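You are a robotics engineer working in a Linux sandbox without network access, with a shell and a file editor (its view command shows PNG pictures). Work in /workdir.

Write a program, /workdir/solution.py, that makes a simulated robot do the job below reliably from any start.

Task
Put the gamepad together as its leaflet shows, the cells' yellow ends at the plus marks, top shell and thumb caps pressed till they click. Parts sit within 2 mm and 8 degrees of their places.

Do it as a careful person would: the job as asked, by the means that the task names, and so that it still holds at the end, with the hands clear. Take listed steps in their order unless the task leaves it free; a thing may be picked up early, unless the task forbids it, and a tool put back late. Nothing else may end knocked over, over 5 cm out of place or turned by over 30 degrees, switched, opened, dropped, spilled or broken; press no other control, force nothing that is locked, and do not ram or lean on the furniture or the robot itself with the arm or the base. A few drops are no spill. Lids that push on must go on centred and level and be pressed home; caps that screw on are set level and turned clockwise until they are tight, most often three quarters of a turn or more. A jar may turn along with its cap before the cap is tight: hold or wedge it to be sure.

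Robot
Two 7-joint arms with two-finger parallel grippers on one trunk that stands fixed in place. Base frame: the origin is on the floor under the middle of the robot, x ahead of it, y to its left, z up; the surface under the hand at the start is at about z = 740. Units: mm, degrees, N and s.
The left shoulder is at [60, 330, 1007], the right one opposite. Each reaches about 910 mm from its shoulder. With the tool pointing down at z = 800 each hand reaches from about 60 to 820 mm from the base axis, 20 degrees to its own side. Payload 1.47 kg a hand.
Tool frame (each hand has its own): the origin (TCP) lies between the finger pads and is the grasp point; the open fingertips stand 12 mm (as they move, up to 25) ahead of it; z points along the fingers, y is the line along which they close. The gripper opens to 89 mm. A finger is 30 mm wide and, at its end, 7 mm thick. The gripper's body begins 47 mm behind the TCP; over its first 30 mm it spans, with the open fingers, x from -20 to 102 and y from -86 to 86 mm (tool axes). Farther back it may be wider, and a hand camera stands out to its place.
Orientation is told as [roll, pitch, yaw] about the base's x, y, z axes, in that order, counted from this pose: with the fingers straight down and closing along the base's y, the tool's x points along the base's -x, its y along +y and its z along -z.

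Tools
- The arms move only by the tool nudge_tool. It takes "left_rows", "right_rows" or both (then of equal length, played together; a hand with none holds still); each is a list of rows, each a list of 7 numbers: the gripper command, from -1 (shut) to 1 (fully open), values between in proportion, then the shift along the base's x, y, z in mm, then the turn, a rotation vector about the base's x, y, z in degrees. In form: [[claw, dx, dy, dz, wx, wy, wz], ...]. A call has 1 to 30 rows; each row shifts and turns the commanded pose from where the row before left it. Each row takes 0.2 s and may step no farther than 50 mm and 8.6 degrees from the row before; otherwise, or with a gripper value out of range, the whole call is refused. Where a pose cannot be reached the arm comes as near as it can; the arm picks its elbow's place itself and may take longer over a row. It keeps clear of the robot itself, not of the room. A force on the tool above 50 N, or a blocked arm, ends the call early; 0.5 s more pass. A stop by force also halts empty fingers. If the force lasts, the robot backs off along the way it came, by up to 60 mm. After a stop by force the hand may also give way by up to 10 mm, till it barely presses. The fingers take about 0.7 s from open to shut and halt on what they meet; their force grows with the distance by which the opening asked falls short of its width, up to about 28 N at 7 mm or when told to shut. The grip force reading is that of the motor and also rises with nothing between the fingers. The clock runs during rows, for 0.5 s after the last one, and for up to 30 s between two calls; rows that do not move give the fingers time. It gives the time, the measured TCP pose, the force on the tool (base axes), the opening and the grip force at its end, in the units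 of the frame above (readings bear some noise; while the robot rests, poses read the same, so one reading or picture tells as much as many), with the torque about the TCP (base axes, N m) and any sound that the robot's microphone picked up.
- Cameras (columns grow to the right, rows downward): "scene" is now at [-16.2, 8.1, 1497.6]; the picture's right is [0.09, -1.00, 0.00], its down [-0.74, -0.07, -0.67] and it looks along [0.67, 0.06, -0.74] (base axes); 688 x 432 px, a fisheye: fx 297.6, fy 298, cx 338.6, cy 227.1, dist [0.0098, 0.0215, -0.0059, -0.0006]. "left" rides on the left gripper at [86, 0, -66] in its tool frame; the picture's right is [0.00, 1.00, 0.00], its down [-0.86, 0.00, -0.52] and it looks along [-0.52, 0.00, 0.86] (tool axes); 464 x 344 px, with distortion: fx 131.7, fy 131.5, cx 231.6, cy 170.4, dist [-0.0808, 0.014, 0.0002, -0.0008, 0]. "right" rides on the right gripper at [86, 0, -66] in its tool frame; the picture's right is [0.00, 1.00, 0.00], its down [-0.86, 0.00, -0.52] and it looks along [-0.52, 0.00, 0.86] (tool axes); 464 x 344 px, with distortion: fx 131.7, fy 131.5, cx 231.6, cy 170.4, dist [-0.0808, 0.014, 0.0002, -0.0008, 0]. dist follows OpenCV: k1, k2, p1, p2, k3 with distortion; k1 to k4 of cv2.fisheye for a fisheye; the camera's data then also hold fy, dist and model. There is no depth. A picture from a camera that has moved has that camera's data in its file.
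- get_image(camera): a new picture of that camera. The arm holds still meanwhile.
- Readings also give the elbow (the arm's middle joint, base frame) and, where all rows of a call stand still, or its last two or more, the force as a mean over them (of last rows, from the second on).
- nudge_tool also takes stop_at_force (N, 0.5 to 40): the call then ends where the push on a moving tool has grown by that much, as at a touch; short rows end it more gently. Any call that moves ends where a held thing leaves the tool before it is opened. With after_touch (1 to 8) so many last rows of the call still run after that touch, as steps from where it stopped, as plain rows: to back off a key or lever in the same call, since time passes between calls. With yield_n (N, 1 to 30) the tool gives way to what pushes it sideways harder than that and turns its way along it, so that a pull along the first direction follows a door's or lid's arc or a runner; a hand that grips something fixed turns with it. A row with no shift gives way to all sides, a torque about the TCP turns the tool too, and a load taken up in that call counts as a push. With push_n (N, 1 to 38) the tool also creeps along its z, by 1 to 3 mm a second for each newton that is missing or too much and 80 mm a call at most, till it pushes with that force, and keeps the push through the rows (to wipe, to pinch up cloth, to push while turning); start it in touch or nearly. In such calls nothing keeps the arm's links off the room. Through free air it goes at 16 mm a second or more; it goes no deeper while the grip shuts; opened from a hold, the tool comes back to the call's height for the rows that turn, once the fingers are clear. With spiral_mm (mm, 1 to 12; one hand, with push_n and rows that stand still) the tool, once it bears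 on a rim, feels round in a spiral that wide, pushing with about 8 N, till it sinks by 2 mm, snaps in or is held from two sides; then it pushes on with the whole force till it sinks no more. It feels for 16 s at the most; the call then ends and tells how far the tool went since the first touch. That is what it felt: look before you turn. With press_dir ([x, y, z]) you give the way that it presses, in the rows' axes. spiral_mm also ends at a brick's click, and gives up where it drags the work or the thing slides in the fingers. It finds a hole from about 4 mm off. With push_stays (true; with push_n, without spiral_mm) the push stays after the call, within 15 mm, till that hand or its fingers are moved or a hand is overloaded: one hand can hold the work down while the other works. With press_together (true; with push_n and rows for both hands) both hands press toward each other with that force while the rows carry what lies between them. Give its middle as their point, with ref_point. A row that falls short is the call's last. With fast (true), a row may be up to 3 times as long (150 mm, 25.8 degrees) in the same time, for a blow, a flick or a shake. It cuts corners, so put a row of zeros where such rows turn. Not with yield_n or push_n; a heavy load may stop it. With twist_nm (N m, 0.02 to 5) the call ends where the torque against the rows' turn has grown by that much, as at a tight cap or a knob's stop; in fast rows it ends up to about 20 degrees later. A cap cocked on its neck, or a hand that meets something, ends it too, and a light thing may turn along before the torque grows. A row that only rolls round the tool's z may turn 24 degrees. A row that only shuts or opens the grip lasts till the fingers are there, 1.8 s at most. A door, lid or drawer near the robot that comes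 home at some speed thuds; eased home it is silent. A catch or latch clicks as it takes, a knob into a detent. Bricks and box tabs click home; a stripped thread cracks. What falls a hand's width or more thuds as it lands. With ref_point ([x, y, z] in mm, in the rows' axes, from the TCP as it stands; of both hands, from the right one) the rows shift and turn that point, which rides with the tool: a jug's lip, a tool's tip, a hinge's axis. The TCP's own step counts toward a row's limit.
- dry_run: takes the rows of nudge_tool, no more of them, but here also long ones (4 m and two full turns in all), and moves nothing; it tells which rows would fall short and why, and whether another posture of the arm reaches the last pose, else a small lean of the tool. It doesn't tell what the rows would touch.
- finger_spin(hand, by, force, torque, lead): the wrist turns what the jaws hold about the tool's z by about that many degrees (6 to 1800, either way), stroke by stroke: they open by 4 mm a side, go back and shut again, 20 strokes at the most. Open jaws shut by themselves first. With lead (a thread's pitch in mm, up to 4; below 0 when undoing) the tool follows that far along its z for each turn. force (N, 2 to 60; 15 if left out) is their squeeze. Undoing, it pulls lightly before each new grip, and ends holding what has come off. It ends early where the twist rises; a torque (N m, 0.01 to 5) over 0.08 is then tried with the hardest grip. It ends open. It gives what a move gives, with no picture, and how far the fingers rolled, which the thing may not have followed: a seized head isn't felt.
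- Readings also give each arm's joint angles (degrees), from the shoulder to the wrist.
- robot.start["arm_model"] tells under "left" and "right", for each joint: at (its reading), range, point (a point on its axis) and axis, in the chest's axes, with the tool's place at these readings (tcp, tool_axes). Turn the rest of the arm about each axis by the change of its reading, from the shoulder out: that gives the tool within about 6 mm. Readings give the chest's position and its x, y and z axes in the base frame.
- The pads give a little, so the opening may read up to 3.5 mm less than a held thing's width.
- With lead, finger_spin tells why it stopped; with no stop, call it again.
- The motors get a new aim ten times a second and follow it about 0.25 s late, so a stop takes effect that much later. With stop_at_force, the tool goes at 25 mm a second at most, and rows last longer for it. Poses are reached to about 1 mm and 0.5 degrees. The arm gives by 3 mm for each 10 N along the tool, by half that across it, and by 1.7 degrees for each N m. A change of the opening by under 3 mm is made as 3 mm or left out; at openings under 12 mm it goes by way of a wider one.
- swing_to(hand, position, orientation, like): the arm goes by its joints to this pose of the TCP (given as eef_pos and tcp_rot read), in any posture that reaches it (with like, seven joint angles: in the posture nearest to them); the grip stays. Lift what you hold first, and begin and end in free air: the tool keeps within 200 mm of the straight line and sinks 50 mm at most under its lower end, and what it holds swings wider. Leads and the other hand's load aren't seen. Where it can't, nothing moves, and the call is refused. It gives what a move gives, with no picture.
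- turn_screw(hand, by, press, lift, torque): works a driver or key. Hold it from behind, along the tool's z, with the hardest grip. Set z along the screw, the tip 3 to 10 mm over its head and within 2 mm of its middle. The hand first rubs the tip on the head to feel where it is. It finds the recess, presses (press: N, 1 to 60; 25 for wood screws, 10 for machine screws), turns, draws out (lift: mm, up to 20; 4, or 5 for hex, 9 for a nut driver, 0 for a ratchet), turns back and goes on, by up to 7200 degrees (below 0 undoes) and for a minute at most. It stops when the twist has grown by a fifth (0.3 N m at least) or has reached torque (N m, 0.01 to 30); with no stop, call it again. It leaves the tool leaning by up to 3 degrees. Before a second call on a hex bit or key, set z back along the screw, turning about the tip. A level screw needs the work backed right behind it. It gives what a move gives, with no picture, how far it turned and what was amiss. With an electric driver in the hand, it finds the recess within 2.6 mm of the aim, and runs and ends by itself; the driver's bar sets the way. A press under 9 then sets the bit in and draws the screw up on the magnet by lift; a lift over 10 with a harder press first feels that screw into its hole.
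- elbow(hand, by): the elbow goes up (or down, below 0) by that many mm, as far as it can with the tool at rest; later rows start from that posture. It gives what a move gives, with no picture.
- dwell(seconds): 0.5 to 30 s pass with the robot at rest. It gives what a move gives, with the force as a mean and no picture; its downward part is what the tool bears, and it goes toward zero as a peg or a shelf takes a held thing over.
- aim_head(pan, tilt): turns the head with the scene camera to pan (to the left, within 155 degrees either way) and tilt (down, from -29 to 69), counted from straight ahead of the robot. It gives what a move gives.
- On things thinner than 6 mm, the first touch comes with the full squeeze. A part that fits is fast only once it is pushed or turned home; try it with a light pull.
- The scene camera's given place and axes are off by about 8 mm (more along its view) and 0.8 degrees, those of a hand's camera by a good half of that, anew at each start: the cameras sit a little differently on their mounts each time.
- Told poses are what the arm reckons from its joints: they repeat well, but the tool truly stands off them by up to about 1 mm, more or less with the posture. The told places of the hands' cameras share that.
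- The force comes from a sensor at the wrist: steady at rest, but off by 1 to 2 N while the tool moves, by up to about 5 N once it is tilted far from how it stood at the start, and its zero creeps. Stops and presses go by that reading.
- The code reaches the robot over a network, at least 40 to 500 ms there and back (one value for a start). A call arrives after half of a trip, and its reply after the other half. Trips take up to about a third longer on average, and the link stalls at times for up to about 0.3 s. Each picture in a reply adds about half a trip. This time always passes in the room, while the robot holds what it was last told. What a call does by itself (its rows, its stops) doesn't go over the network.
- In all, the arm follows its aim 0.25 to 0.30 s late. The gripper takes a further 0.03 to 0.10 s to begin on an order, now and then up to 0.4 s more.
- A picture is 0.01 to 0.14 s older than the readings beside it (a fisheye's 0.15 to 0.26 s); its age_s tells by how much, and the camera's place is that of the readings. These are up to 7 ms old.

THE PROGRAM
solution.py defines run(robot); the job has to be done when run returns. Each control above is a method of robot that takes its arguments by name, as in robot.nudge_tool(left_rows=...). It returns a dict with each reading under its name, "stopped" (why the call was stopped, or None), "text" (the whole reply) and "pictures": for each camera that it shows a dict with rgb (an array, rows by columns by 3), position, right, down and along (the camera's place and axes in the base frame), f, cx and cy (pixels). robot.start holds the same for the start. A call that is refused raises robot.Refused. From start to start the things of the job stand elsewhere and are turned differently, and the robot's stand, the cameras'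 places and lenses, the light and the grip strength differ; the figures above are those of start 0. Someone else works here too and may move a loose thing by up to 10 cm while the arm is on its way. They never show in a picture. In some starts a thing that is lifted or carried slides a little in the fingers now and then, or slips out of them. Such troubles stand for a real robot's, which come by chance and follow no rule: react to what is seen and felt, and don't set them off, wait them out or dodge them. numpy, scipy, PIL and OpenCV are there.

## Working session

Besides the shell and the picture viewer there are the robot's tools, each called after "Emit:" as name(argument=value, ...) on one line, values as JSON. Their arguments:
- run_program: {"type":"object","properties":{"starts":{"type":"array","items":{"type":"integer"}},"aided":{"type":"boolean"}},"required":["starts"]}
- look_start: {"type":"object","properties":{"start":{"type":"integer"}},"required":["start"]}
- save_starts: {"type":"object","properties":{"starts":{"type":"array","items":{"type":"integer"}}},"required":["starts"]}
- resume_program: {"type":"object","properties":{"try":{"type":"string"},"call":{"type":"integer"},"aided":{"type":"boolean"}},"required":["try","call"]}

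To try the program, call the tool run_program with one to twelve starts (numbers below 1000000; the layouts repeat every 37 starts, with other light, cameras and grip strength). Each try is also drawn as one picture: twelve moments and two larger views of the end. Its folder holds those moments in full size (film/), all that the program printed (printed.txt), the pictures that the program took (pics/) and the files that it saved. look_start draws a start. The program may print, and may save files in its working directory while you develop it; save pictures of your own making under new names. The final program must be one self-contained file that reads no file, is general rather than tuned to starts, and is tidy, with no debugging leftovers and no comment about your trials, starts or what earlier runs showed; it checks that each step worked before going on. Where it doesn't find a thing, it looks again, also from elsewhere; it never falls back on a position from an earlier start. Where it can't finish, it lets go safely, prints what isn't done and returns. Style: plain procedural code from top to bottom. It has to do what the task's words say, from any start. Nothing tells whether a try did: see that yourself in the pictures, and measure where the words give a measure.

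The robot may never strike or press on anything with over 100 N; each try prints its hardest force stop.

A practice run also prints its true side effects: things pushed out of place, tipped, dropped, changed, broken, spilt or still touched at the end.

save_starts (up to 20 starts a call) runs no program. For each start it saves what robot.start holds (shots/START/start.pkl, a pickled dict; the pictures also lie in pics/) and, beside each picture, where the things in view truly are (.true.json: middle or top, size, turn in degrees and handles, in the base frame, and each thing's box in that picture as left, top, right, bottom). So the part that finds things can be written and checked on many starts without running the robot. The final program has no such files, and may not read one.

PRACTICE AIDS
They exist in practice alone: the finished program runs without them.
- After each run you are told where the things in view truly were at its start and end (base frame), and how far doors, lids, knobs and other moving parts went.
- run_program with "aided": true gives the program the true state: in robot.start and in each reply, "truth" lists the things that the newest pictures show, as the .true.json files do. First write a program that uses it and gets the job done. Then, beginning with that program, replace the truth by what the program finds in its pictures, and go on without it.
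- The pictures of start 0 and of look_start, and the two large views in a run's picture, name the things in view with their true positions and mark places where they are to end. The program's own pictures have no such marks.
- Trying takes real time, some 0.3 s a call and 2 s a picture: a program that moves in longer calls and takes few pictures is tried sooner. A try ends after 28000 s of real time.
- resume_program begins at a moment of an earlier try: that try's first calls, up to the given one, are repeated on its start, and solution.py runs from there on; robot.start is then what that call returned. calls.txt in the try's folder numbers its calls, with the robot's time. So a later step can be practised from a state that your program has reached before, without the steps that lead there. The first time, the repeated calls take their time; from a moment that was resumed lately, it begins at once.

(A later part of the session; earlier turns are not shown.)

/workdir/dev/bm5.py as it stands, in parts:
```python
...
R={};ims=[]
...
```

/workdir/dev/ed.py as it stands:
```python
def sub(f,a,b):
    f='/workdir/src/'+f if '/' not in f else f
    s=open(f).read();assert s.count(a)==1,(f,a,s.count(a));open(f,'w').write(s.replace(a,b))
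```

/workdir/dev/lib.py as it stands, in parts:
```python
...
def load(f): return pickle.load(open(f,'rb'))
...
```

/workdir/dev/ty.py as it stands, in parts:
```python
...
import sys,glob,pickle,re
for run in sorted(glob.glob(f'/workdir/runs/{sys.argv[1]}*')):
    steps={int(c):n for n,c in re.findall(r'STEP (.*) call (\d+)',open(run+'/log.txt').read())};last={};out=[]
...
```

```bash
cd /workdir; sed -n '1,/^def fit/p' src/30_vision.py; cat src/35_search.py
```

```text
# ---------------------------------------------------------------- drawing and fitting
# A body is a dict: mesh, pose, hand (None, or the hand in whose frame the pose is) and
# pivot (the frame, within the body, along and about whose axes a fit moves it).
# A view is a dict: hand, image, tool (pose), camera (lens, mount and blur, shared by views),
# fingers (as bodies) and others (loose parts that have been recognised in it).

FINE = 3            # drawn points per pixel, each way
CLEAR_ROWS = 228    # rows below this one show the gripper's links and body
PATCH = 8


def new_camera(picture, mount):
    lens = np.array([[picture["f"], 0, picture["cx"]], [0, picture["fy"], picture["cy"]], [0, 0, 1]])
    dist = np.array(picture["dist"], float)
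    height, width = picture["rgb"].shape[:2]
    grid = np.dstack(np.meshgrid(np.arange(width), np.arange(height))).astype(np.float32)
    rays = cv2.undistortPointsIter(grid.reshape(-1, 1, 2), lens, dist, None, None, (1, 30, 0))
    rays = cv2.resize(rays.reshape(height, width, 2), None, fx=FINE, fy=FINE)
    return dict(lens=lens, dist=dist, mount=mount, blur=0.8, width=width,
                ray_x=rays[..., 0].copy(), ray_y=rays[..., 1].copy())


def project(camera, points):
    """Pixels of points given in the camera's frame."""
    k1, k2, p1, p2, k3 = camera["dist"]
    depth = np.maximum(points[..., 2], 1.0)
    x, y = points[..., 0] / depth, points[..., 1] / depth
    r2 = np.minimum(x * x + y * y, 9.0)
    scale = 1 + r2 * (k1 + r2 * (k2 + r2 * k3))
    bent = np.stack([x * scale + 2 * p1 * x * y + p2 * (r2 + 2 * x * x),
                     y * scale + 2 * p2 * x * y + p1 * (r2 + 2 * y * y)], -1)
    return bent * np.diag(camera["lens"])[:2] + camera["lens"][:2, 2]


def balanced(rgb):
    """Scale the colours so that the bench's pale surfaces read about 1."""
    pixels = rgb[:CLEAR_ROWS:3, ::3].reshape(-1, 3).astype(np.float32)
    level = pixels.min(1)
    pale = pixels[(level >= np.percentile(level, 80)) & (level <= np.percentile(level, 95))]
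    return rgb.astype(np.float32) / np.maximum(np.median(pale, 0), 1)


def seen_pose(view, body):
    """The body's pose in the camera's frame."""
    in_tool = body["pose"] if body["hand"] else inv(view["tool"]) @ body["pose"]
    return inv(view["camera"]["mount"]) @ in_tool


def openness(view, body):
    """1 for a body in the open, 0 for one close under the hand."""
    return float(np.interp(norm(carry(view["camera"]["mount"], seen_pose(view, body)[:3, 3])), (65, 85), (0, 1)))


def window(view, bodies, scale):
    """The part of the picture that holds these bodies, as left, top, right, bottom."""
    points = np.vstack([carry(seen_pose(view, body), body["mesh"]["points"]) for body in bodies])
    pixels = project(view["camera"], points[points[:, 2] > 10])
    if not len(pixels):
        return None
    low = np.maximum(pixels.min(0) - 8 * scale, 0) // scale * scale
    high = np.minimum(pixels.max(0) + 8 * scale, (view["camera"]["width"], CLEAR_ROWS)) // scale * scale
    return (*low.astype(int), *high.astype(int)) if (high - low).min() >= PATCH * scale else None


def draw(view, bodies, box):
    """Colour, nearness (1 / depth) and body number of every drawn point in the box."""
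    left, top, right, bottom = (FINE * edge for edge in box)
    camera = view["camera"]
    ray_x, ray_y = camera["ray_x"][top:bottom, left:right], camera["ray_y"][top:bottom, left:right]
    near = np.zeros(ray_x.shape, np.float32)
    face_at = np.zeros(ray_x.shape, np.int32)
    colours, owners, metals = [np.zeros((1, 3), np.float32)], [[-1]], [[0]]
    for number, body in enumerate(bodies):
        shape, pose = body["mesh"], seen_pose(view, body)
        points, normals = carry(pose, shape["points"]), shape["normals"] @ pose[:3, :3].T
        offsets = (normals * points[shape["first"]]).sum(1)
        pixels = np.clip((project(camera, points) + 0.5) * FINE - 0.5 - (left, top), -9999, 9999)
        low = np.maximum(np.minimum.reduceat(pixels, shape["first"]), 0).astype(int)
        high = np.minimum(np.maximum.reduceat(pixels, shape["first"]) + 2, near.shape[::-1]).astype(int)
        ahead = np.maximum.reduceat(points[:, 2], shape["first"]) > 15
        shown = (offsets < -0.5) & (high > low).all(1) & ahead
        pixels, base = np.round(pixels * 16).astype(np.int32), sum(map(len, colours))
        for face in np.flatnonzero(shown):
            (x0, y0), (x1, y1) = low[face], high[face]
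            mask = np.zeros((y1 - y0, x1 - x0), np.uint8)
            corner = np.int32((16 * x0, 16 * y0))
            cv2.fillPoly(mask, [pixels[a:b] - corner for a, b in shape["spans"][face]], 1, shift=4)
            a, b, c = (normals[face] / offsets[face]).tolist()
            here = a * ray_x[y0:y1, x0:x1] + b * ray_y[y0:y1, x0:x1] + c
            mask = (here > near[y0:y1, x0:x1]) & mask.view(bool)
            np.copyto(near[y0:y1, x0:x1], here, where=mask)
            np.copyto(face_at[y0:y1, x0:x1], base + face, where=mask)
        up = normals @ (view["tool"] @ camera["mount"])[2, :3]
        colours.append(shape["colours"] * np.float32(0.6 + 0.4 * up)[:, None])
        owners.append([number] * len(up))
        metals.append((shape["polish"] + number * len(POLISHED)) * (shape["polish"] > 0))
    colours, metals = np.vstack(colours), np.concatenate(metals)
    image, seen = view["image"][box[1]:box[3], box[0]:box[2]], face_at[1::FINE, 1::FINE]
    # Polished metal is as bright as what it mirrors, and pale where it glares: both are taken from the picture.
    for metal in set(metals[np.unique(seen)]) - {0}:
        number, finish = divmod(metal - 1, len(POLISHED))
        where = metals[seen] == metal
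        ratio = np.median(image[where] / colours[seen[where]], 0)
        gain = np.clip(ratio[0], 0.15 + 0.3 * openness(view, bodies[number]), 1.2)
        palest = (1, 1.25, 2.5) if POLISHED[finish] in (BRASS, BRASS_SIDE) else 1
        colours[metals == metal] *= np.clip(ratio, gain, gain * np.array(palest))
    colours[0] = np.median(image[seen == 0], 0) if (seen == 0).any() else 1
    return colours[face_at], near, np.concatenate(owners)[face_at]


def softened(image, view, scale):
    sigma = view["camera"]["blur"] if scale == 1 else 0.8
    return cv2.GaussianBlur(image, (0, 0), sigma).reshape(*image.shape[:2], -1)


def shrunk(image, by):
    return cv2.resize(image, (image.shape[1] // by, image.shape[0] // by), interpolation=cv2.INTER_AREA)


def slopes(view, bodies, box, scale, drawing, motions):
    """How the drawn picture changes with each motion: (body number or None for the camera, axis)."""
    colour, near, owner = drawing
    camera, step = view["camera"], FINE * scale
    result = np.zeros((near.shape[0] // step, near.shape[1] // step, 3, len(motions)), np.float32)
    for across, (down, right) in enumerate(((0, 1), (1, 0))):
        jump = colour[down:, right:] - colour[:len(near) - down, :near.shape[1] - right]
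        rows, cols = np.nonzero(jump[..., 1])
        jump = jump[rows, cols]
        later = near[rows + down, cols + right] > near[rows, cols]
        rows, cols = rows + down * later, cols + right * later
        at = (rows + FINE * box[1], cols + FINE * box[0])
        points = np.c_[camera["ray_x"][at], camera["ray_y"][at], np.ones(len(rows))] / near[rows, cols, None]
        start, flow = project(camera, points)[:, across], np.zeros((len(rows), len(motions)), np.float32)
        pull = np.stack([project(camera, points + 0.1 * axis)[:, across] - start for axis in np.eye(3)], 1) / 0.1
        for column, (number, axis) in enumerate(motions):
            pose = np.eye(4) if number is None else seen_pose(view, bodies[number]) @ bodies[number]["pivot"]
            along = pose[:3, axis % 3]
            shift = along if axis < 3 else np.radians(np.cross(along, points - pose[:3, 3]))
            flow[:, column] = (pull * shift).sum(1) * (-1 if number is None else owner[rows, cols] == number)
        change = jump[:, :, None] * flow[:, None, :] * (-1 / (step * scale))
        np.add.at(result, (rows // step, cols // step), change)
    return softened(result.reshape(*result.shape[:2], -1), view, scale).reshape(result.shape)


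def patches(image, keep=None):
    cut = np.lib.stride_tricks.sliding_window_view(image, (PATCH, PATCH), (0, 1))[::PATCH // 2, ::PATCH // 2]
    return cut if keep is None else cut[keep].reshape(-1, *cut.shape[2:-2], PATCH * PATCH)


def compare(view, bodies, subjects, motions, scale):
    """Set the drawing against the picture, patch by patch, each with a gain and offset of its own.

    Gives the normal equations for the motions, and how well the subjects' edges agree (0 to 1).
    """
    box = window(view, bodies[:subjects], scale)
    nothing = np.zeros((len(motions),) * 2), np.zeros(len(motions)), 0.0
    if box is None:
        return nothing
    drawing = draw(view, bodies, box)
    model = softened(shrunk(drawing[0], FINE * scale), view, scale)
    image = view["image"][box[1]:box[3], box[0]:box[2]]
    if scale > 1:
        image = softened(shrunk(image, scale), view, scale)
    slope = slopes(view, bodies, box, scale, drawing, motions)
    cover = shrunk(np.float32((drawing[2] >= 0) & (drawing[2] < subjects)), FINE * scale)
    keep = ((patches(np.abs(slope).max((2, 3)))[..., 2:-2, 2:-2].max((2, 3)) > 0.004 / scale)
            & (patches(cover).mean((2, 3)) > 0.1))
    if keep.sum() < 3:
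        return nothing
    model, image, slope = patches(model, keep), patches(image, keep), patches(slope, keep)
    expected = np.clip(image.mean((1, 2)) / model.mean((1, 2)), 0.4, 1.5)[:, None, None]
    model, image, slope = (part - part.mean(-1, keepdims=True) for part in (model, image, slope))
    stiffness = 0.05
    power = (model * model).sum(-1, keepdims=True) + stiffness
    gain = ((model * image).sum(-1, keepdims=True) + stiffness * expected) / power
    gain = np.maximum(gain, 0.15)
    miss = image - gain * model
    slope = gain[..., None] * (slope - model[:, :, None] * ((slope @ model[..., None]) / power[..., None]))
    weight = 1 / (0.02 ** 2 + (miss * miss).mean((1, 2))) / 60
    slope = np.moveaxis(slope, 2, 1).reshape(len(weight), len(motions), -1)
    normal = np.tensordot(weight, slope @ slope.transpose(0, 2, 1), 1)
    force = weight @ (slope @ miss.reshape(len(weight), -1, 1))[..., 0]
    strength = (model * model).sum((1, 2))
    match = (model * image).sum((1, 2)) / np.sqrt(strength * ((image * image).sum((1, 2)) + 0.1 * strength + 1e-6))
    return normal, force, float(np.average(match, weights=np.sqrt(strength) + 1e-6))


def fit(views, loose, scenery=(), scales=(2, 1), mount=None):
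# ---------------------------------------------------------------- finding a thing in a picture

def tints(rgb):
    """Colour as two ratios and a weaker brightness, so that shade matters little."""
    red, green, blue = np.moveaxis(np.log(rgb + np.float32(0.08)), -1, 0)
    return np.dstack([red - green, blue - (red + green) / 2, (red + green + blue) / 5])


def from_above(view, middle, half, cell):
    """The picture laid onto a level plane round this point, with x along its columns and y along its rows."""
    steps = np.arange(-half, half + 1) * cell
    ground = np.dstack([*np.meshgrid(steps, steps), np.zeros((len(steps),) * 2)]) + middle
    eye = view["tool"] @ view["camera"]["mount"]
    pixels = np.float32(project(view["camera"], carry(inv(eye), ground)))
    blur = 0.4 * cell * view["camera"]["lens"][0, 0] / (eye[2, 3] - middle[2])
    image = cv2.GaussianBlur(view["image"][:CLEAR_ROWS], (0, 0), blur)
    inside = ((pixels > 0) & (pixels < image.shape[1::-1])).all(2)
    return cv2.remap(image, pixels, None, cv2.INTER_LINEAR, borderMode=cv2.BORDER_REPLICATE), inside, ground


def top_view(thing, cell):
    """The thing's colours and height, seen from straight above."""
    shape, half = thing["mesh"], int(thing["radius"] / cell) + 4
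    canvas = np.zeros((FINE * (2 * half + 1),) * 2 + (4,), np.float32)
    pixels = np.int32(np.round(16 * ((shape["points"][:, :2] / cell + half + 0.5) * FINE - 0.5)))
    heights = np.maximum.reduceat(shape["points"][:, 2], shape["first"])
    for face in np.argsort(heights):
        if shape["normals"][face, 2] > 0.05:
            cv2.fillPoly(canvas, [pixels[a:b] for a, b in shape["spans"][face]],
                         (*shape["colours"][face].tolist(), heights[face]), shift=4)
    return canvas


def heights(things, points):
    """The height of these things, or else of the table, at and just round these points."""
    result = np.full(points.shape[:-1], TABLE)
    for thing in things:
        canvas = cv2.dilate(top_view(thing, 1.0)[..., 3], np.ones((3 * FINE, 3 * FINE)))
        at = np.clip(carry(inv(thing["pose"]), points) * FINE + len(canvas) / 2, 0, len(canvas) - 1).astype(int)
        top = canvas[at[..., 1], at[..., 0]]
        result = np.maximum(result, (top + thing["pose"][2, 3]) * (top > 0))
    return result


def candidates(view, thing, level, allowed):
    """Scores and poses at which the thing's top view explains the picture better than a plain ground."""
    cell = max(thing["radius"] / 16, 2.0)
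    canvas = top_view(thing, cell)
    height = canvas[..., 3][canvas[..., 3] > 0].mean()
    canvas[..., 3] = canvas[..., 3] > 0
    eye = (view["tool"] @ view["camera"]["mount"])[:3, 3]
    sweep = eye[2] - level
    image, inside, ground = from_above(view, (*eye[:2], level + height), int((sweep + thing["radius"]) / cell), cell)
    image = tints(image)
    image = np.dstack([image, (image ** 2).sum(2)])
    yaws, scores = np.arange(0, thing["period"] or 1, 10), []
    for yaw in yaws:
        turn = cv2.getRotationMatrix2D(((len(canvas) - 1) / 2,) * 2, -float(yaw), 1)
        turned = cv2.GaussianBlur(shrunk(cv2.warpAffine(canvas, turn, canvas.shape[:2]), FINE), (0, 0), 0.6)
        colour, cover = tints(turned[..., :3] / (turned[..., 3:] + 1e-4)), turned[..., 3] ** 2
        ring = np.float32(cv2.dilate(cover, np.ones((5, 5))) > 0.5) * (cover < 0.05)
        cover, ring = cover / cover.sum(), ring / ring.sum()
        within, around = (cv2.filter2D(image, -1, weights) for weights in (cover, ring))
        plain, mean = around[..., :3], np.tensordot(cover, colour, 2)
        power = within[..., 3] + (cover * (colour ** 2).sum(2)).sum()
        miss = power - 2 * sum(cv2.filter2D(image[..., i], -1, cover * colour[..., i]) for i in range(3))
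        contrast = power - 2 * (plain * (within[..., :3] + mean - plain)).sum(2)
        clutter = around[..., 3] - (plain ** 2).sum(2)
        scores.append((1 - (miss + 0.5 * clutter) / (contrast + 0.5 * clutter + 0.01)) * inside)
    scores = np.array(scores) * allowed(ground) * (np.linalg.norm(ground[..., :2] - eye[:2], axis=2) < sweep)
    found = []
    while len(found) < 8 and scores.max() > 0.35:
        turn, row, column = np.unravel_index(scores.argmax(), scores.shape)
        found.append((scores.max(), frame((*ground[row, column, :2], level), yaws[turn])))
        near = np.linalg.norm(ground - ground[row, column], axis=2) < 4 + thing["radius"]
        alike = np.abs(wrap(yaws - yaws[turn], thing["period"] or 360)) < 50
        scores[:, near] *= 0.95 * ~alike[:, None]
    return found


def likeness(view, thing, others=()):
    """How well the thing's colours match the picture, and end, where it is taken to be: from 0 to 1."""
    box = window(view, [thing], 1)
    if box is None:
        return 0.0
    colour, _, owner = draw(view, [thing, *others, *view["fingers"]], box)
    colour[owner == 0] *= 0.55 + 0.45 * openness(view, thing)
    model = tints(softened(shrunk(colour, FINE), view, 1))
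    image = tints(view["image"][box[1]:box[3], box[0]:box[2]])
    cover = shrunk(np.float32(owner == 0), FINE) > 0.5
    ring = (cv2.dilate(np.uint8(cover), np.ones((9, 9))) > 0) & ~cover
    if cover.sum() < 20:
        return 0.0
    plain, beyond = np.median(image[ring], 0), (image - model)[ring][:, :2]
    model, image = model[cover] - plain, image[cover] - plain
    hue = model[:, :2].mean(0)
    spill = np.maximum((beyond - np.median(beyond, 0)) @ hue / (norm(hue) + 0.05), 0)
    miss = ((model - image) ** 2).sum() + 2 * (spill ** 2).sum()
    return float(1 - miss / ((model ** 2).sum() + (image ** 2).sum() + 0.03 * model.size))


def weight_yaw(view, motor):
    """A motor's yaw, told by the long axis of its half-round brass weight. None where glare hides the brass."""
    top = carry(motor["pose"], (0, 0, motor["height"]))
    image, _, ground = from_above(view, top, 28, 0.45)
    spots, yellow = (ground - top) @ (1, 1j, 0), image @ (0.5, 0.5, -1)
    yellow -= np.median(yellow[abs(spots) > 11])
    if np.percentile(yellow, 85) < 0.15:
        return None
    share = np.clip(2.5 * yellow / np.percentile(yellow, 90) - 0.75, 0, 1) * (abs(spots) < 11.5)
    axis = np.angle((share * (spots - np.average(spots, weights=share)) ** 2).sum(), deg=True) / 2
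    return yaw_of(motor["pose"]) + wrap(axis - yaw_of(motor["pose"]), 180)


def judge(views, thing, spreads, others=(), scales=(2, 1)):
    """Fit the thing to the pictures and score it by its edges and colours. Gives the trust by the last one."""
    spreads = (*spreads[:5], spreads[5] * bool(thing["period"]))
    scores = fit(views, [(thing, spreads)], others, scales)
    if not thing["glossy"]:
        scores = [score * max(likeness(view, thing, others), 0) ** 2 for score, view in zip(scores, views)]
    thing["score"] = np.mean(scores)
    return scores[-1] / thing["least"]


def trust(thing):
    """1 for a thing that is barely recognised."""
    return thing["score"] / thing["least"]
```

```bash
cd /workdir; cat > /tmp/e3.py <<'E'
exec(open('dev/ed.py').read())
sub('35_search.py','np.average(spots, weights=share))','np.average(spots, weights=share + 1e-9))')
E
python3 /tmp/e3.py; python3 build.py; awk 'length>120{print FILENAME": "FNR": "length}' solution.py; python3 -m pyflakes solution.py 2>&1 | head; grep -n "note\|print" solution.py; wc solution.py; ls runs/036_start47 | grep -v "^fit\|^pic[0-9]\|^state"; ls runs/036_start47/pics | head -5; ls runs/036_start47/film; head -5 runs/036_start47/calls.txt
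```

```text
python3.13: No module named pyflakes
1579:        print(f"Stopped: {trouble}")
1583:    print("Not put in: " + ", ".join(missing) if missing else "The gamepad is together.")
 1583  9894 76371 solution.py
calls.txt
film
film.png
log.txt
pics
printed.txt
solution.py
000_left.json
000_left.png
000_right.json
000_right.png
000_scene.json
00_0s.png
01_30s.png
02_71s.png
03_93s.png
04_122s.png
05_155s.png
06_228s.png
07_283s.png
08_354s.png
09_438s.png
10_617s.png
11_702s.png
1 1.1 s nudge_tool
2 3.5 s swing_to
3 4.4 s nudge_tool
4 6.7 s swing_to
5 8.8 s nudge_tool
```

Emit:
run_program(starts=[100,101,102,103,104,105,106,107,108,109])

```text
start 100: the program ran to its end; ended at 765 s after 396 calls; force stops 0; side effects: none; picture: runs/037_start100/film.png
truly, at the start (base frame, mm): rumble motor middle [602.0, 219.0, 754.0], turned -93.0 degrees; battery cell middle [532.0, 197.0, 749.0], turned -93.0 degrees; rumble motor middle [598.0, 167.0, 754.0], turned -93.0 degrees; battery cell middle [492.0, 199.0, 749.0], turned -93.0 degrees; speaker middle [566.0, 195.0, 749.0], turned -93.0 degrees; gamepad board middle [696.0, 219.0, 755.0], turned -82.0 degrees; plug-in stick module middle [648.0, -133.0, 756.0], turned -97.0 degrees; plug-in stick module middle [641.0, -187.0, 756.0], turned -97.0 degrees; direction pad middle [526.0, -119.0, 754.0], turned -97.0 degrees; button pad middle [520.0, -173.0, 755.0], turned -97.0 degrees; menu key strip middle [583.0, -153.0, 754.0], turned -97.0 degrees; top shell middle [697.0, 13.0, 751.0], turned -88.0 degrees; red thumb cap middle [711.0, -141.0, 751.0], turned -97.0 degrees; red thumb cap middle [705.0, -193.0, 751.0], turned -97.0 degrees; green plug middle [491.0, -275.0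, 746.0], turned -180.0 degrees; yellow plug middle [534.0, -275.0, 746.0], turned -180.0 degrees
truly, at the end (base frame, mm): gamepad board middle [547.0, 30.0, 766.0], turned -90.0 degrees; plug-in stick module middle [536.0, 50.0, 776.0], turned -90.0 degrees; plug-in stick module middle [536.0, 12.0, 776.0], turned -90.0 degrees; direction pad middle [555.0, 80.0, 775.0], turned 0.0 degrees; button pad middle [555.0, -19.0, 775.0], turned -90.0 degrees; menu key strip middle [563.0, 31.0, 774.0], turned -90.0 degrees; top shell middle [531.0, 30.0, 771.0], turned -90.0 degrees; red thumb cap middle [536.0, 13.0, 788.0], turned -97.0 degrees; red thumb cap middle [536.0, 51.0, 788.0], turned -98.0 degrees; green plug middle [491.0, -275.0, 746.0], turned -180.0 degrees; yellow plug middle [534.0, -275.0, 746.0], turned -180.0 degrees; red plug middle [577.0, -275.0, 746.0], turned -180.0 degrees; inner parts tray middle [544.0, 196.0, 744.0], turned -93.0 degrees; blue plug middle [620.0, -275.0, 746.0], turned -180.0 degrees; keys tray middle [617.0, -156.0, 744.0], turned -97.0 degrees; board rest middle [695.0, 219.0, 746.0], turned -82.0 degrees
The gamepad is together.

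start 101: the program ran to its end; ended at 685 s after 380 calls; force stops 0; side effects: none; picture: runs/037_start101/film.png
truly, at the start (base frame, mm): rumble motor middle [612.0, 132.0, 754.0], turned -110.0 degrees; battery cell middle [539.0, 131.0, 749.0], turned -110.0 degrees; rumble motor middle [594.0, 83.0, 754.0], turned -110.0 degrees; battery cell middle [502.0, 144.0, 749.0], turned -110.0 degrees; speaker middle [571.0, 119.0, 749.0], turned -110.0 degrees; gamepad board middle [709.0, 159.0, 755.0], turned -80.0 degrees; plug-in stick module middle [623.0, -233.0, 756.0], turned -88.0 degrees; plug-in stick module middle [625.0, -287.0, 756.0], turned -88.0 degrees; direction pad middle [501.0, -236.0, 754.0], turned -88.0 degrees; button pad middle [503.0, -290.0, 755.0], turned -88.0 degrees; menu key strip middle [562.0, -262.0, 754.0], turned -88.0 degrees; top shell middle [690.0, -74.0, 751.0], turned 131.0 degrees; red thumb cap middle [687.0, -232.0, 751.0], turned -88.0 degrees; red thumb cap middle [689.0, -284.0, 751.0], turned -88.0 degrees; inner parts tray middle [551.0, 127.0, 744.0], turned -110.0 degrees; green plug middle [491.0, -375.0, 746.0], turned -180.0 degrees
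truly, at the end (base frame, mm): rumble motor middle [504.0, -12.0, 761.0], turned -90.0 degrees; rumble motor middle [504.0, -127.0, 761.0], turned -90.0 degrees; gamepad board middle [547.0, -70.0, 766.0], turned -90.0 degrees; top shell middle [531.0, -69.0, 771.0], turned -90.0 degrees; green plug middle [491.0, -375.0, 746.0], turned -180.0 degrees; yellow plug middle [534.0, -375.0, 746.0], turned -180.0 degrees; red plug middle [577.0, -375.0, 746.0], turned -180.0 degrees; keys tray middle [596.0, -261.0, 744.0], turned -88.0 degrees; blue plug middle [620.0, -375.0, 746.0], turned -180.0 degrees; inner parts tray middle [551.0, 127.0, 744.0], turned -110.0 degrees; lower shell middle [531.0, -69.0, 758.0], turned -90.0 degrees; stick jig middle [738.0, -482.0, 785.0], turned -90.0 degrees; board rest middle [708.0, 159.0, 746.0], turned -80.0 degrees
The gamepad is together.

start 102: the program ran to its end; ended at 741 s after 372 calls; force stops 0; side effects: none; picture: runs/037_start102/film.png
truly, at the start (base frame, mm): rumble motor middle [657.0, 160.0, 754.0], turned -92.0 degrees; battery cell middle [588.0, 136.0, 749.0], turned -92.0 degrees; rumble motor middle [655.0, 108.0, 754.0], turned -92.0 degrees; battery cell middle [548.0, 137.0, 749.0], turned -92.0 degrees; speaker middle [622.0, 135.0, 749.0], turned -92.0 degrees; gamepad board middle [758.0, 109.0, 755.0], turned -94.0 degrees; plug-in stick module middle [678.0, -219.0, 756.0], turned -88.0 degrees; plug-in stick module middle [681.0, -273.0, 756.0], turned -88.0 degrees; direction pad middle [557.0, -224.0, 754.0], turned -88.0 degrees; button pad middle [559.0, -278.0, 755.0], turned -88.0 degrees; menu key strip middle [618.0, -249.0, 754.0], turned -88.0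 degrees; top shell middle [729.0, -67.0, 751.0], turned -106.0 degrees; red thumb cap middle [742.0, -217.0, 751.0], turned -88.0 degrees; red thumb cap middle [745.0, -269.0, 751.0], turned -88.0 degrees; inner parts tray middle [600.0, 135.0, 744.0], turned -92.0 degrees; board rest middle [757.0, 110.0, 746.0], turned -94.0 degrees
truly, at the end (base frame, mm): rumble motor middle [555.0, -127.0, 761.0], turned -88.0 degrees; rumble motor middle [554.0, -12.0, 761.0], turned -90.0 degrees; gamepad board middle [597.0, -69.0, 766.0], turned -90.0 degrees; top shell middle [581.0, -69.0, 771.0], turned -90.0 degrees; green plug middle [541.0, -375.0, 746.0], turned -180.0 degrees; yellow plug middle [584.0, -375.0, 746.0], turned -180.0 degrees; red plug middle [627.0, -375.0, 746.0], turned -180.0 degrees; blue plug middle [670.0, -375.0, 746.0], turned -180.0 degrees; keys tray middle [652.0, -247.0, 744.0], turned -87.0 degrees; inner parts tray middle [600.0, 135.0, 744.0], turned -92.0 degrees; lower shell middle [581.0, -69.0, 758.0], turned -90.0 degrees; stick jig middle [788.0, -482.0, 785.0], turned -90.0 degrees; board rest middle [757.0, 110.0, 746.0], turned -94.0 degrees
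The gamepad is together.

start 103: the program ran to its end; ended at 815 s after 382 calls; force stops 0; side effects: none; picture: runs/037_start103/film.png
truly, at the start (base frame, mm): rumble motor middle [587.0, 155.0, 754.0], turned -100.0 degrees; battery cell middle [516.0, 140.0, 749.0], turned -100.0 degrees; rumble motor middle [578.0, 103.0, 754.0], turned -100.0 degrees; battery cell middle [476.0, 147.0, 749.0], turned -100.0 degrees; speaker middle [549.0, 135.0, 749.0], turned -100.0 degrees; gamepad board middle [716.0, 144.0, 755.0], turned -91.0 degrees; plug-in stick module middle [641.0, -238.0, 756.0], turned -87.0 degrees; plug-in stick module middle [644.0, -292.0, 756.0], turned -87.0 degrees; direction pad middle [519.0, -245.0, 754.0], turned -87.0 degrees; button pad middle [522.0, -299.0, 755.0], turned -87.0 degrees; menu key strip middle [581.0, -268.0, 754.0], turned -87.0 degrees; top shell middle [687.0, -60.0, 751.0], turned 0.0 degrees; inner parts tray middle [528.0, 138.0, 744.0], turned -100.0 degrees; green plug middle [491.0, -375.0, 746.0], turned -180.0 degrees; yellow plug middle [534.0, -375.0, 746.0], turned -180.0 degrees; red plug middle [577.0, -375.0, 746.0], turned -180.0 degrees
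truly, at the end (base frame, mm): rumble motor middle [504.0, -11.0, 761.0], turned -90.0 degrees; rumble motor middle [505.0, -127.0, 761.0], turned -92.0 degrees; gamepad board middle [547.0, -69.0, 766.0], turned -90.0 degrees; top shell middle [531.0, -69.0, 771.0], turned -90.0 degrees; green plug middle [491.0, -375.0, 746.0], turned -180.0 degrees; yellow plug middle [534.0, -375.0, 746.0], turned -180.0 degrees; red plug middle [577.0, -375.0, 746.0], turned -180.0 degrees; blue plug middle [620.0, -375.0, 746.0], turned -180.0 degrees; keys tray middle [615.0, -267.0, 744.0], turned -87.0 degrees; inner parts tray middle [528.0, 138.0, 744.0], turned -100.0 degrees; lower shell middle [531.0, -69.0, 758.0], turned -90.0 degrees; stick jig middle [738.0, -482.0, 785.0], turned -90.0 degrees; board rest middle [715.0, 145.0, 746.0], turned -91.0 degrees
The gamepad is together.

start 104: the program ran to its end; ended at 789 s after 354 calls; force stops 0; side effects: none; picture: runs/037_start104/film.png
truly, at the start (base frame, mm): rumble motor middle [638.0, 319.0, 754.0], turned -95.0 degrees; battery cell middle [568.0, 299.0, 749.0], turned -95.0 degrees; rumble motor middle [634.0, 267.0, 754.0], turned -95.0 degrees; battery cell middle [528.0, 303.0, 749.0], turned -95.0 degrees; speaker middle [602.0, 296.0, 749.0], turned -95.0 degrees; gamepad board middle [723.0, 232.0, 755.0], turned -93.0 degrees; plug-in stick module middle [660.0, -86.0, 756.0], turned -94.0 degrees; plug-in stick module middle [656.0, -140.0, 756.0], turned -94.0 degrees; direction pad middle [538.0, -77.0, 754.0], turned -94.0 degrees; button pad middle [534.0, -131.0, 755.0], turned -94.0 degrees; menu key strip middle [596.0, -108.0, 754.0], turned -94.0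 degrees; top shell middle [686.0, 54.0, 751.0], turned -157.0 degrees; red thumb cap middle [724.0, -92.0, 751.0], turned -94.0 degrees; red thumb cap middle [720.0, -144.0, 751.0], turned -94.0 degrees; green plug middle [491.0, -225.0, 746.0], turned -180.0 degrees; yellow plug middle [534.0, -225.0, 746.0], turned -180.0 degrees
truly, at the end (base frame, mm): gamepad board middle [547.0, 80.0, 766.0], turned -90.0 degrees; plug-in stick module middle [536.0, 62.0, 776.0], turned -90.0 degrees; plug-in stick module middle [536.0, 100.0, 776.0], turned -90.0 degrees; direction pad middle [555.0, 129.0, 775.0], turned 0.0 degrees; button pad middle [555.0, 31.0, 775.0], turned -90.0 degrees; menu key strip middle [563.0, 80.0, 774.0], turned -90.0 degrees; top shell middle [531.0, 80.0, 771.0], turned -90.0 degrees; red thumb cap middle [536.0, 63.0, 788.0], turned -95.0 degrees; red thumb cap middle [536.0, 101.0, 788.0], turned -94.0 degrees; green plug middle [491.0, -225.0, 746.0], turned -180.0 degrees; yellow plug middle [534.0, -225.0, 746.0], turned -180.0 degrees; inner parts tray middle [580.0, 298.0, 744.0], turned -95.0 degrees; red plug middle [577.0, -225.0, 746.0], turned -180.0 degrees; blue plug middle [620.0, -225.0, 746.0], turned -180.0 degrees; lower shell middle [531.0, 80.0, 758.0], turned -90.0 degrees; stick jig middle [738.0, -332.0, 785.0], turned -90.0 degrees
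The gamepad is together.

start 105: the program ran to its end; ended at 787 s after 402 calls; force stops 0; side effects: none; picture: runs/037_start105/film.png
truly, at the start (base frame, mm): rumble motor middle [655.0, 228.0, 754.0], turned -97.0 degrees; battery cell middle [584.0, 210.0, 749.0], turned -97.0 degrees; rumble motor middle [648.0, 176.0, 754.0], turned -97.0 degrees; battery cell middle [544.0, 215.0, 749.0], turned -97.0 degrees; speaker middle [618.0, 206.0, 749.0], turned -97.0 degrees; gamepad board middle [753.0, 237.0, 755.0], turned -79.0 degrees; plug-in stick module middle [673.0, -136.0, 756.0], turned -99.0 degrees; plug-in stick module middle [664.0, -189.0, 756.0], turned -99.0 degrees; direction pad middle [552.0, -118.0, 754.0], turned -99.0 degrees; button pad middle [544.0, -171.0, 755.0], turned -99.0 degrees; menu key strip middle [607.0, -153.0, 754.0], turned -99.0 degrees; top shell middle [720.0, 25.0, 751.0], turned -115.0 degrees; red thumb cap middle [736.0, -146.0, 751.0], turned -99.0 degrees; red thumb cap middle [728.0, -198.0, 751.0], turned -99.0 degrees; inner parts tray middle [596.0, 209.0, 744.0], turned -97.0 degrees; green plug middle [541.0, -275.0, 746.0], turned -180.0 degrees
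truly, at the end (base frame, mm): gamepad board middle [597.0, 30.0, 766.0], turned -90.0 degrees; plug-in stick module middle [586.0, 50.0, 776.0], turned -90.0 degrees; plug-in stick module middle [586.0, 12.0, 776.0], turned -90.0 degrees; direction pad middle [605.0, 80.0, 775.0], turned 0.0 degrees; button pad middle [605.0, -18.0, 775.0], turned -90.0 degrees; menu key strip middle [613.0, 31.0, 774.0], turned -89.0 degrees; top shell middle [581.0, 30.0, 771.0], turned -90.0 degrees; green plug middle [541.0, -275.0, 746.0], turned -180.0 degrees; yellow plug middle [584.0, -275.0, 746.0], turned -180.0 degrees; red plug middle [627.0, -275.0, 746.0], turned -180.0 degrees; inner parts tray middle [596.0, 209.0, 744.0], turned -97.0 degrees; blue plug middle [670.0, -275.0, 746.0], turned -180.0 degrees; keys tray middle [641.0, -159.0, 744.0], turned -99.0 degrees; board rest middle [752.0, 237.0, 746.0], turned -79.0 degrees; lower shell middle [581.0, 30.0, 758.0], turned -90.0 degrees; stick jig middle [788.0, -382.0, 785.0], turned -90.0 degrees
The gamepad is together.

start 106: the program ran to its end; ended at 807 s after 374 calls; force stops 0; side effects: none; picture: runs/037_start106/film.png
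truly, at the start (base frame, mm): rumble motor middle [608.0, 121.0, 754.0], turned -97.0 degrees; battery cell middle [538.0, 103.0, 749.0], turned -97.0 degrees; rumble motor middle [603.0, 69.0, 754.0], turned -97.0 degrees; battery cell middle [498.0, 107.0, 749.0], turned -97.0 degrees; speaker middle [572.0, 99.0, 749.0], turned -97.0 degrees; gamepad board middle [703.0, 170.0, 755.0], turned -101.0 degrees; plug-in stick module middle [625.0, -232.0, 756.0], turned -83.0 degrees; plug-in stick module middle [632.0, -285.0, 756.0], turned -83.0 degrees; direction pad middle [504.0, -247.0, 754.0], turned -83.0 degrees; button pad middle [511.0, -301.0, 755.0], turned -83.0 degrees; menu key strip middle [567.0, -266.0, 754.0], turned -83.0 degrees; top shell middle [706.0, -82.0, 751.0], turned -90.0 degrees; red thumb cap middle [689.0, -225.0, 751.0], turned -83.0 degrees; red thumb cap middle [695.0, -276.0, 751.0], turned -83.0 degrees; inner parts tray middle [550.0, 101.0, 744.0], turned -97.0 degrees; lower shell middle [530.0, -70.0, 758.0], turned -90.0 degrees
truly, at the end (base frame, mm): rumble motor middle [504.0, -12.0, 761.0], turned -89.0 degrees; rumble motor middle [505.0, -126.0, 761.0], turned -91.0 degrees; gamepad board middle [547.0, -69.0, 766.0], turned -90.0 degrees; top shell middle [531.0, -69.0, 771.0], turned -90.0 degrees; green plug middle [491.0, -375.0, 746.0], turned -180.0 degrees; yellow plug middle [534.0, -375.0, 746.0], turned -180.0 degrees; red plug middle [577.0, -375.0, 746.0], turned -180.0 degrees; keys tray middle [601.0, -262.0, 744.0], turned -83.0 degrees; blue plug middle [620.0, -375.0, 746.0], turned -180.0 degrees; inner parts tray middle [550.0, 101.0, 744.0], turned -97.0 degrees; lower shell middle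 [531.0, -69.0, 758.0], turned -90.0 degrees; board rest middle [703.0, 170.0, 746.0], turned -101.0 degrees; stick jig middle [738.0, -482.0, 785.0], turned -90.0 degrees
The gamepad is together.

start 107: the program ran to its end; ended at 764 s after 368 calls; force stops 0; side effects: none; picture: runs/037_start107/film.png
truly, at the start (base frame, mm): rumble motor middle [633.0, 221.0, 754.0], turned -78.0 degrees; battery cell middle [571.0, 181.0, 749.0], turned -78.0 degrees; rumble motor middle [643.0, 170.0, 754.0], turned -78.0 degrees; battery cell middle [532.0, 173.0, 749.0], turned -78.0 degrees; speaker middle [605.0, 188.0, 749.0], turned -78.0 degrees; gamepad board middle [753.0, 168.0, 755.0], turned -60.0 degrees; plug-in stick module middle [720.0, -194.0, 756.0], turned -92.0 degrees; plug-in stick module middle [719.0, -248.0, 756.0], turned -92.0 degrees; direction pad middle [598.0, -190.0, 754.0], turned -92.0 degrees; button pad middle [597.0, -244.0, 755.0], turned -92.0 degrees; menu key strip middle [658.0, -219.0, 754.0], turned -92.0 degrees; top shell middle [739.0, -43.0, 751.0], turned 173.0 degrees; inner parts tray middle [583.0, 183.0, 744.0], turned -78.0 degrees; lower shell middle [580.0, -20.0, 758.0], turned -90.0 degrees; green plug middle [541.0, -325.0, 746.0], turned -180.0 degrees; yellow plug middle [584.0, -325.0, 746.0], turned -180.0 degrees
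truly, at the end (base frame, mm): rumble motor middle [554.0, -76.0, 761.0], turned -92.0 degrees; rumble motor middle [555.0, 39.0, 761.0], turned -91.0 degrees; gamepad board middle [597.0, -19.0, 766.0], turned -90.0 degrees; top shell middle [581.0, -19.0, 771.0], turned -90.0 degrees; green plug middle [541.0, -325.0, 746.0], turned -180.0 degrees; yellow plug middle [584.0, -325.0, 746.0], turned -180.0 degrees; red plug middle [627.0, -325.0, 746.0], turned -180.0 degrees; inner parts tray middle [583.0, 183.0, 744.0], turned -78.0 degrees; blue plug middle [670.0, -325.0, 746.0], turned -180.0 degrees; keys tray middle [692.0, -220.0, 744.0], turned -92.0 degrees; lower shell middle [581.0, -19.0, 758.0], turned -90.0 degrees; stick jig middle [788.0, -432.0, 785.0], turned -90.0 degrees; board rest middle [752.0, 168.0, 746.0], turned -60.0 degrees
The gamepad is together.

start 108: the program ran to its end; ended at 722 s after 374 calls; force stops 0; side effects: none; picture: runs/037_start108/film.png
truly, at the start (base frame, mm): rumble motor middle [647.0, 302.0, 754.0], turned -83.0 degrees; battery cell middle [583.0, 268.0, 749.0], turned -83.0 degrees; rumble motor middle [653.0, 250.0, 754.0], turned -83.0 degrees; battery cell middle [543.0, 264.0, 749.0], turned -83.0 degrees; speaker middle [616.0, 272.0, 749.0], turned -83.0 degrees; gamepad board middle [749.0, 186.0, 755.0], turned -99.0 degrees; plug-in stick module middle [660.0, -91.0, 756.0], turned -94.0 degrees; plug-in stick module middle [657.0, -145.0, 756.0], turned -94.0 degrees; direction pad middle [539.0, -83.0, 754.0], turned -94.0 degrees; button pad middle [535.0, -136.0, 755.0], turned -94.0 degrees; menu key strip middle [597.0, -114.0, 754.0], turned -94.0 degrees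; top shell middle [740.0, 37.0, 751.0], turned 171.0 degrees; red thumb cap middle [724.0, -97.0, 751.0], turned -94.0 degrees; red thumb cap middle [721.0, -148.0, 751.0], turned -94.0 degrees; green plug middle [541.0, -225.0, 746.0], turned 180.0 degrees; yellow plug middle [584.0, -225.0, 746.0], turned 180.0 degrees
truly, at the end (base frame, mm): gamepad board middle [596.0, 79.0, 766.0], turned -90.0 degrees; plug-in stick module middle [586.0, 99.0, 776.0], turned -90.0 degrees; plug-in stick module middle [585.0, 60.0, 776.0], turned -90.0 degrees; direction pad middle [605.0, 128.0, 775.0], turned 0.0 degrees; button pad middle [604.0, 30.0, 775.0], turned -90.0 degrees; menu key strip middle [612.0, 79.0, 774.0], turned -90.0 degrees; top shell middle [581.0, 80.0, 771.0], turned -90.0 degrees; red thumb cap middle [586.0, 100.0, 788.0], turned -95.0 degrees; green plug middle [541.0, -225.0, 746.0], turned 180.0 degrees; inner parts tray middle [594.0, 270.0, 744.0], turned -83.0 degrees; yellow plug middle [584.0, -225.0, 746.0], turned 180.0 degrees; red plug middle [627.0, -225.0, 746.0], turned 180.0 degrees; blue plug middle [670.0, -225.0, 746.0], turned 180.0 degrees; lower shell middle [581.0, 80.0, 758.0], turned -90.0 degrees; keys tray middle [631.0, -116.0, 744.0], turned -94.0 degrees; stick jig middle [788.0, -332.0, 785.0], turned -90.0 degrees
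The gamepad is together.

start 109: the program ran to its end; ended at 777 s after 398 calls; force stops 0; side effects: none; picture: runs/037_start109/film.png
truly, at the start (base frame, mm): rumble motor middle [640.0, 136.0, 754.0], turned -106.0 degrees; battery cell middle [567.0, 129.0, 749.0], turned -106.0 degrees; rumble motor middle [626.0, 85.0, 754.0], turned -106.0 degrees; battery cell middle [529.0, 140.0, 749.0], turned -106.0 degrees; speaker middle [600.0, 120.0, 749.0], turned -106.0 degrees; gamepad board middle [745.0, 130.0, 755.0], turned -111.0 degrees; plug-in stick module middle [657.0, -223.0, 756.0], turned -91.0 degrees; plug-in stick module middle [655.0, -277.0, 756.0], turned -91.0 degrees; direction pad middle [535.0, -220.0, 754.0], turned -91.0 degrees; button pad middle [533.0, -274.0, 755.0], turned -91.0 degrees; menu key strip middle [594.0, -248.0, 754.0], turned -91.0 degrees; top shell middle [716.0, -66.0, 751.0], turned -99.0 degrees; red thumb cap middle [721.0, -226.0, 751.0], turned -91.0 degrees; red thumb cap middle [719.0, -278.0, 751.0], turned -91.0 degrees; green plug middle [541.0, -375.0, 746.0], turned -180.0 degrees; yellow plug middle [584.0, -375.0, 746.0], turned -180.0 degrees
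truly, at the end (base frame, mm): rumble motor middle [555.0, -127.0, 761.0], turned -91.0 degrees; rumble motor middle [555.0, -12.0, 761.0], turned -94.0 degrees; gamepad board middle [597.0, -70.0, 766.0], turned -90.0 degrees; top shell middle [581.0, -70.0, 771.0], turned -90.0 degrees; green plug middle [541.0, -375.0, 746.0], turned -180.0 degrees; yellow plug middle [584.0, -375.0, 746.0], turned -180.0 degrees; red plug middle [627.0, -375.0, 746.0], turned -180.0 degrees; keys tray middle [628.0, -249.0, 744.0], turned -91.0 degrees; blue plug middle [670.0, -375.0, 746.0], turned -180.0 degrees; inner parts tray middle [579.0, 126.0, 744.0], turned -106.0 degrees; lower shell middle [581.0, -70.0, 758.0], turned -90.0 degrees; stick jig middle [788.0, -482.0, 785.0], turned -90.0 degrees; board rest middle [744.0, 131.0, 746.0], turned -111.0 degrees
The gamepad is together.
```

View /workdir/runs/037_start105/film.png

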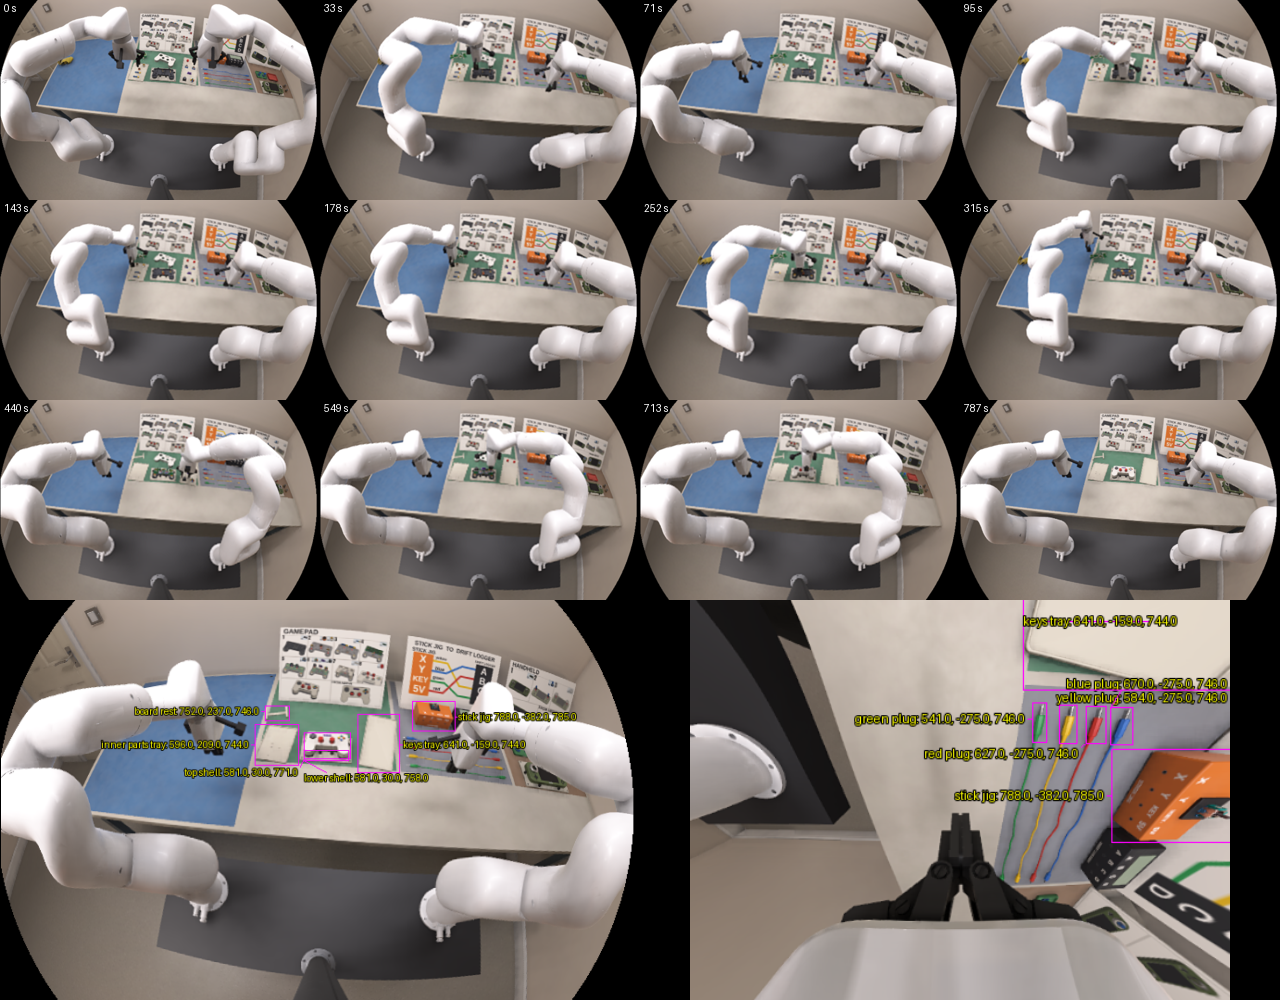

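```bash
cd /workdir; cp solution.py /tmp/solution_037.py; ls runs/037_start105/pics | wc -l; ls runs/037_start105/pics | sed -n '20,30p'; cat runs/037_start105/pics/$(ls runs/037_start105/pics | grep json | sed -n 30p); grep -c get_image runs/037_start105/calls.txt; sed -n 60,75p runs/037_start105/calls.txt
```

```text
178
023_left.png
028_right.json
028_right.png
030_right.json
030_right.png
033_right.json
033_right.png
035_right.json
035_right.png
038_right.json
038_right.png
{"position": [648.2, 157.3, 870.5], "right": [-1.0, 0.0024, 0.002], "down": [0.0031, 0.8547, 0.5191], "along": [-0.0004, 0.5191, -0.8547], "f": 131.7, "cx": 231.6, "cy": 170.4, "fy": 131.5, "dist": [-0.0808, 0.014, 0.0002, -0.0008, 0], "model": "radial", "age_s": 0.036}86
60 119.6 s nudge_tool
61 119.8 s get_image
62 121.4 s nudge_tool
63 122.8 s nudge_tool
64 124.0 s nudge_tool
65 125.5 s nudge_tool
66 127.3 s nudge_tool
67 127.5 s get_image
68 131.6 s nudge_tool
69 134.9 s nudge_tool
70 136.3 s nudge_tool
71 143.2 s nudge_tool
72 143.4 s get_image
73 146.3 s nudge_tool
74 146.5 s get_image
75 147.8 s nudge_tool
```

```bash
cd /workdir; cat > dev/ver.py <<'E'
# usage: ver.py run out.png : top views of the stages of each (clean) try: inner parts, keys, the end
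import sys,glob,json,os,numpy as np,cv2
def top(f,c,z,half=(62,88),px=2.2):
    j=json.load(open(f[:-4]+'.json'));im=cv2.imread(f)
    u,v=np.meshgrid(np.arange(-half[1],half[1],1/px),np.arange(-half[0],half[0],1/px))
    P=np.dstack([c[0]-v,c[1]-u,np.full(u.shape,z)])-j['position'];R=np.array([j['right'],j['down'],j['along']])
    K=np.array([[j['f'],0,j['cx']],[0,j['fy'],j['cy']],[0,0,1]]);Q=(P@R.T).reshape(-1,1,3)
    if j['model']=='fisheye': p=cv2.fisheye.projectPoints(Q,np.zeros(3),np.zeros(3),K,np.array(j['dist']))[0]
    else: p=cv2.projectPoints(Q,np.zeros(3),np.zeros(3),K,np.array(j['dist'],float))[0]
    return cv2.remap(im,p.reshape(*u.shape,2).astype(np.float32),None,cv2.INTER_CUBIC)
rows=[]
for run in sorted(glob.glob(f'/workdir/runs/{sys.argv[1]}*')):
    pics=[(f,np.array(json.load(open(f[:-4]+'.json'))['position'])) for f in sorted(glob.glob(run+'/pics/*.png')) if not f.split('/')[-1].startswith('000')]
    x,y=pics[8][1][:2];c=np.median([p[:2] for f,p in pics[7:12]],0)
    c=np.array([min((530.5,580.5,630.5,680.5),key=lambda a:abs(a-c[0])),min((-69.5,-19.5,30.5,80.5),key=lambda a:abs(a-c[1]))])
    over=[(f,p) for f,p in pics[15:] if abs(p[0]-c[0])<45 and abs(p[1]-c[1])<75 and p[2]>860]
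    def white(f): t=top(f,c,781,(20,30),1).astype(float);return t.min(2).mean()/np.percentile(cv2.imread(f)[:228].min(2),88)
    def green(f): t=top(f,c+(16,0),764,(18,55),1).astype(float);return np.mean(t[...,1]>1.25*t[...,2])
    near=lambda f,p,d:np.hypot(*(p[:2]-c-d))
    k=next((i for i,(f,p) in enumerate(over) if green(f)>0.3),len(over))
    a=min(over[max(k-3,0):k],key=lambda o:near(*o,(25,-20)))
    m=next((i for i,(f,p) in enumerate(over) if i>k and white(f)>0.72),len(over))
    b=min(over[max(m-3,k):m] or over[-1:],key=lambda o:near(*o,(0,-10)))
    last=min(over[-3:],key=lambda o:near(*o,(5,0)))
    row=np.vstack([top(a[0],c,756),top(b[0],c,775),top(last[0],c,785)])
    cv2.putText(row,run.split('start')[-1],(4,18),0,0.7,(0,255,255),2);rows.append(row)
while len(rows)%5: rows.append(np.zeros_like(rows[0]))
for i in range(0,len(rows),5): cv2.imwrite(sys.argv[2].replace('.png',f'{i//5}.png'),np.hstack(rows[i:i+5]))
E
python3 dev/ver.py 037 /tmp/ver.png; ls /tmp/ver*
```

```text
/tmp/ver0.png
/tmp/ver1.png
```

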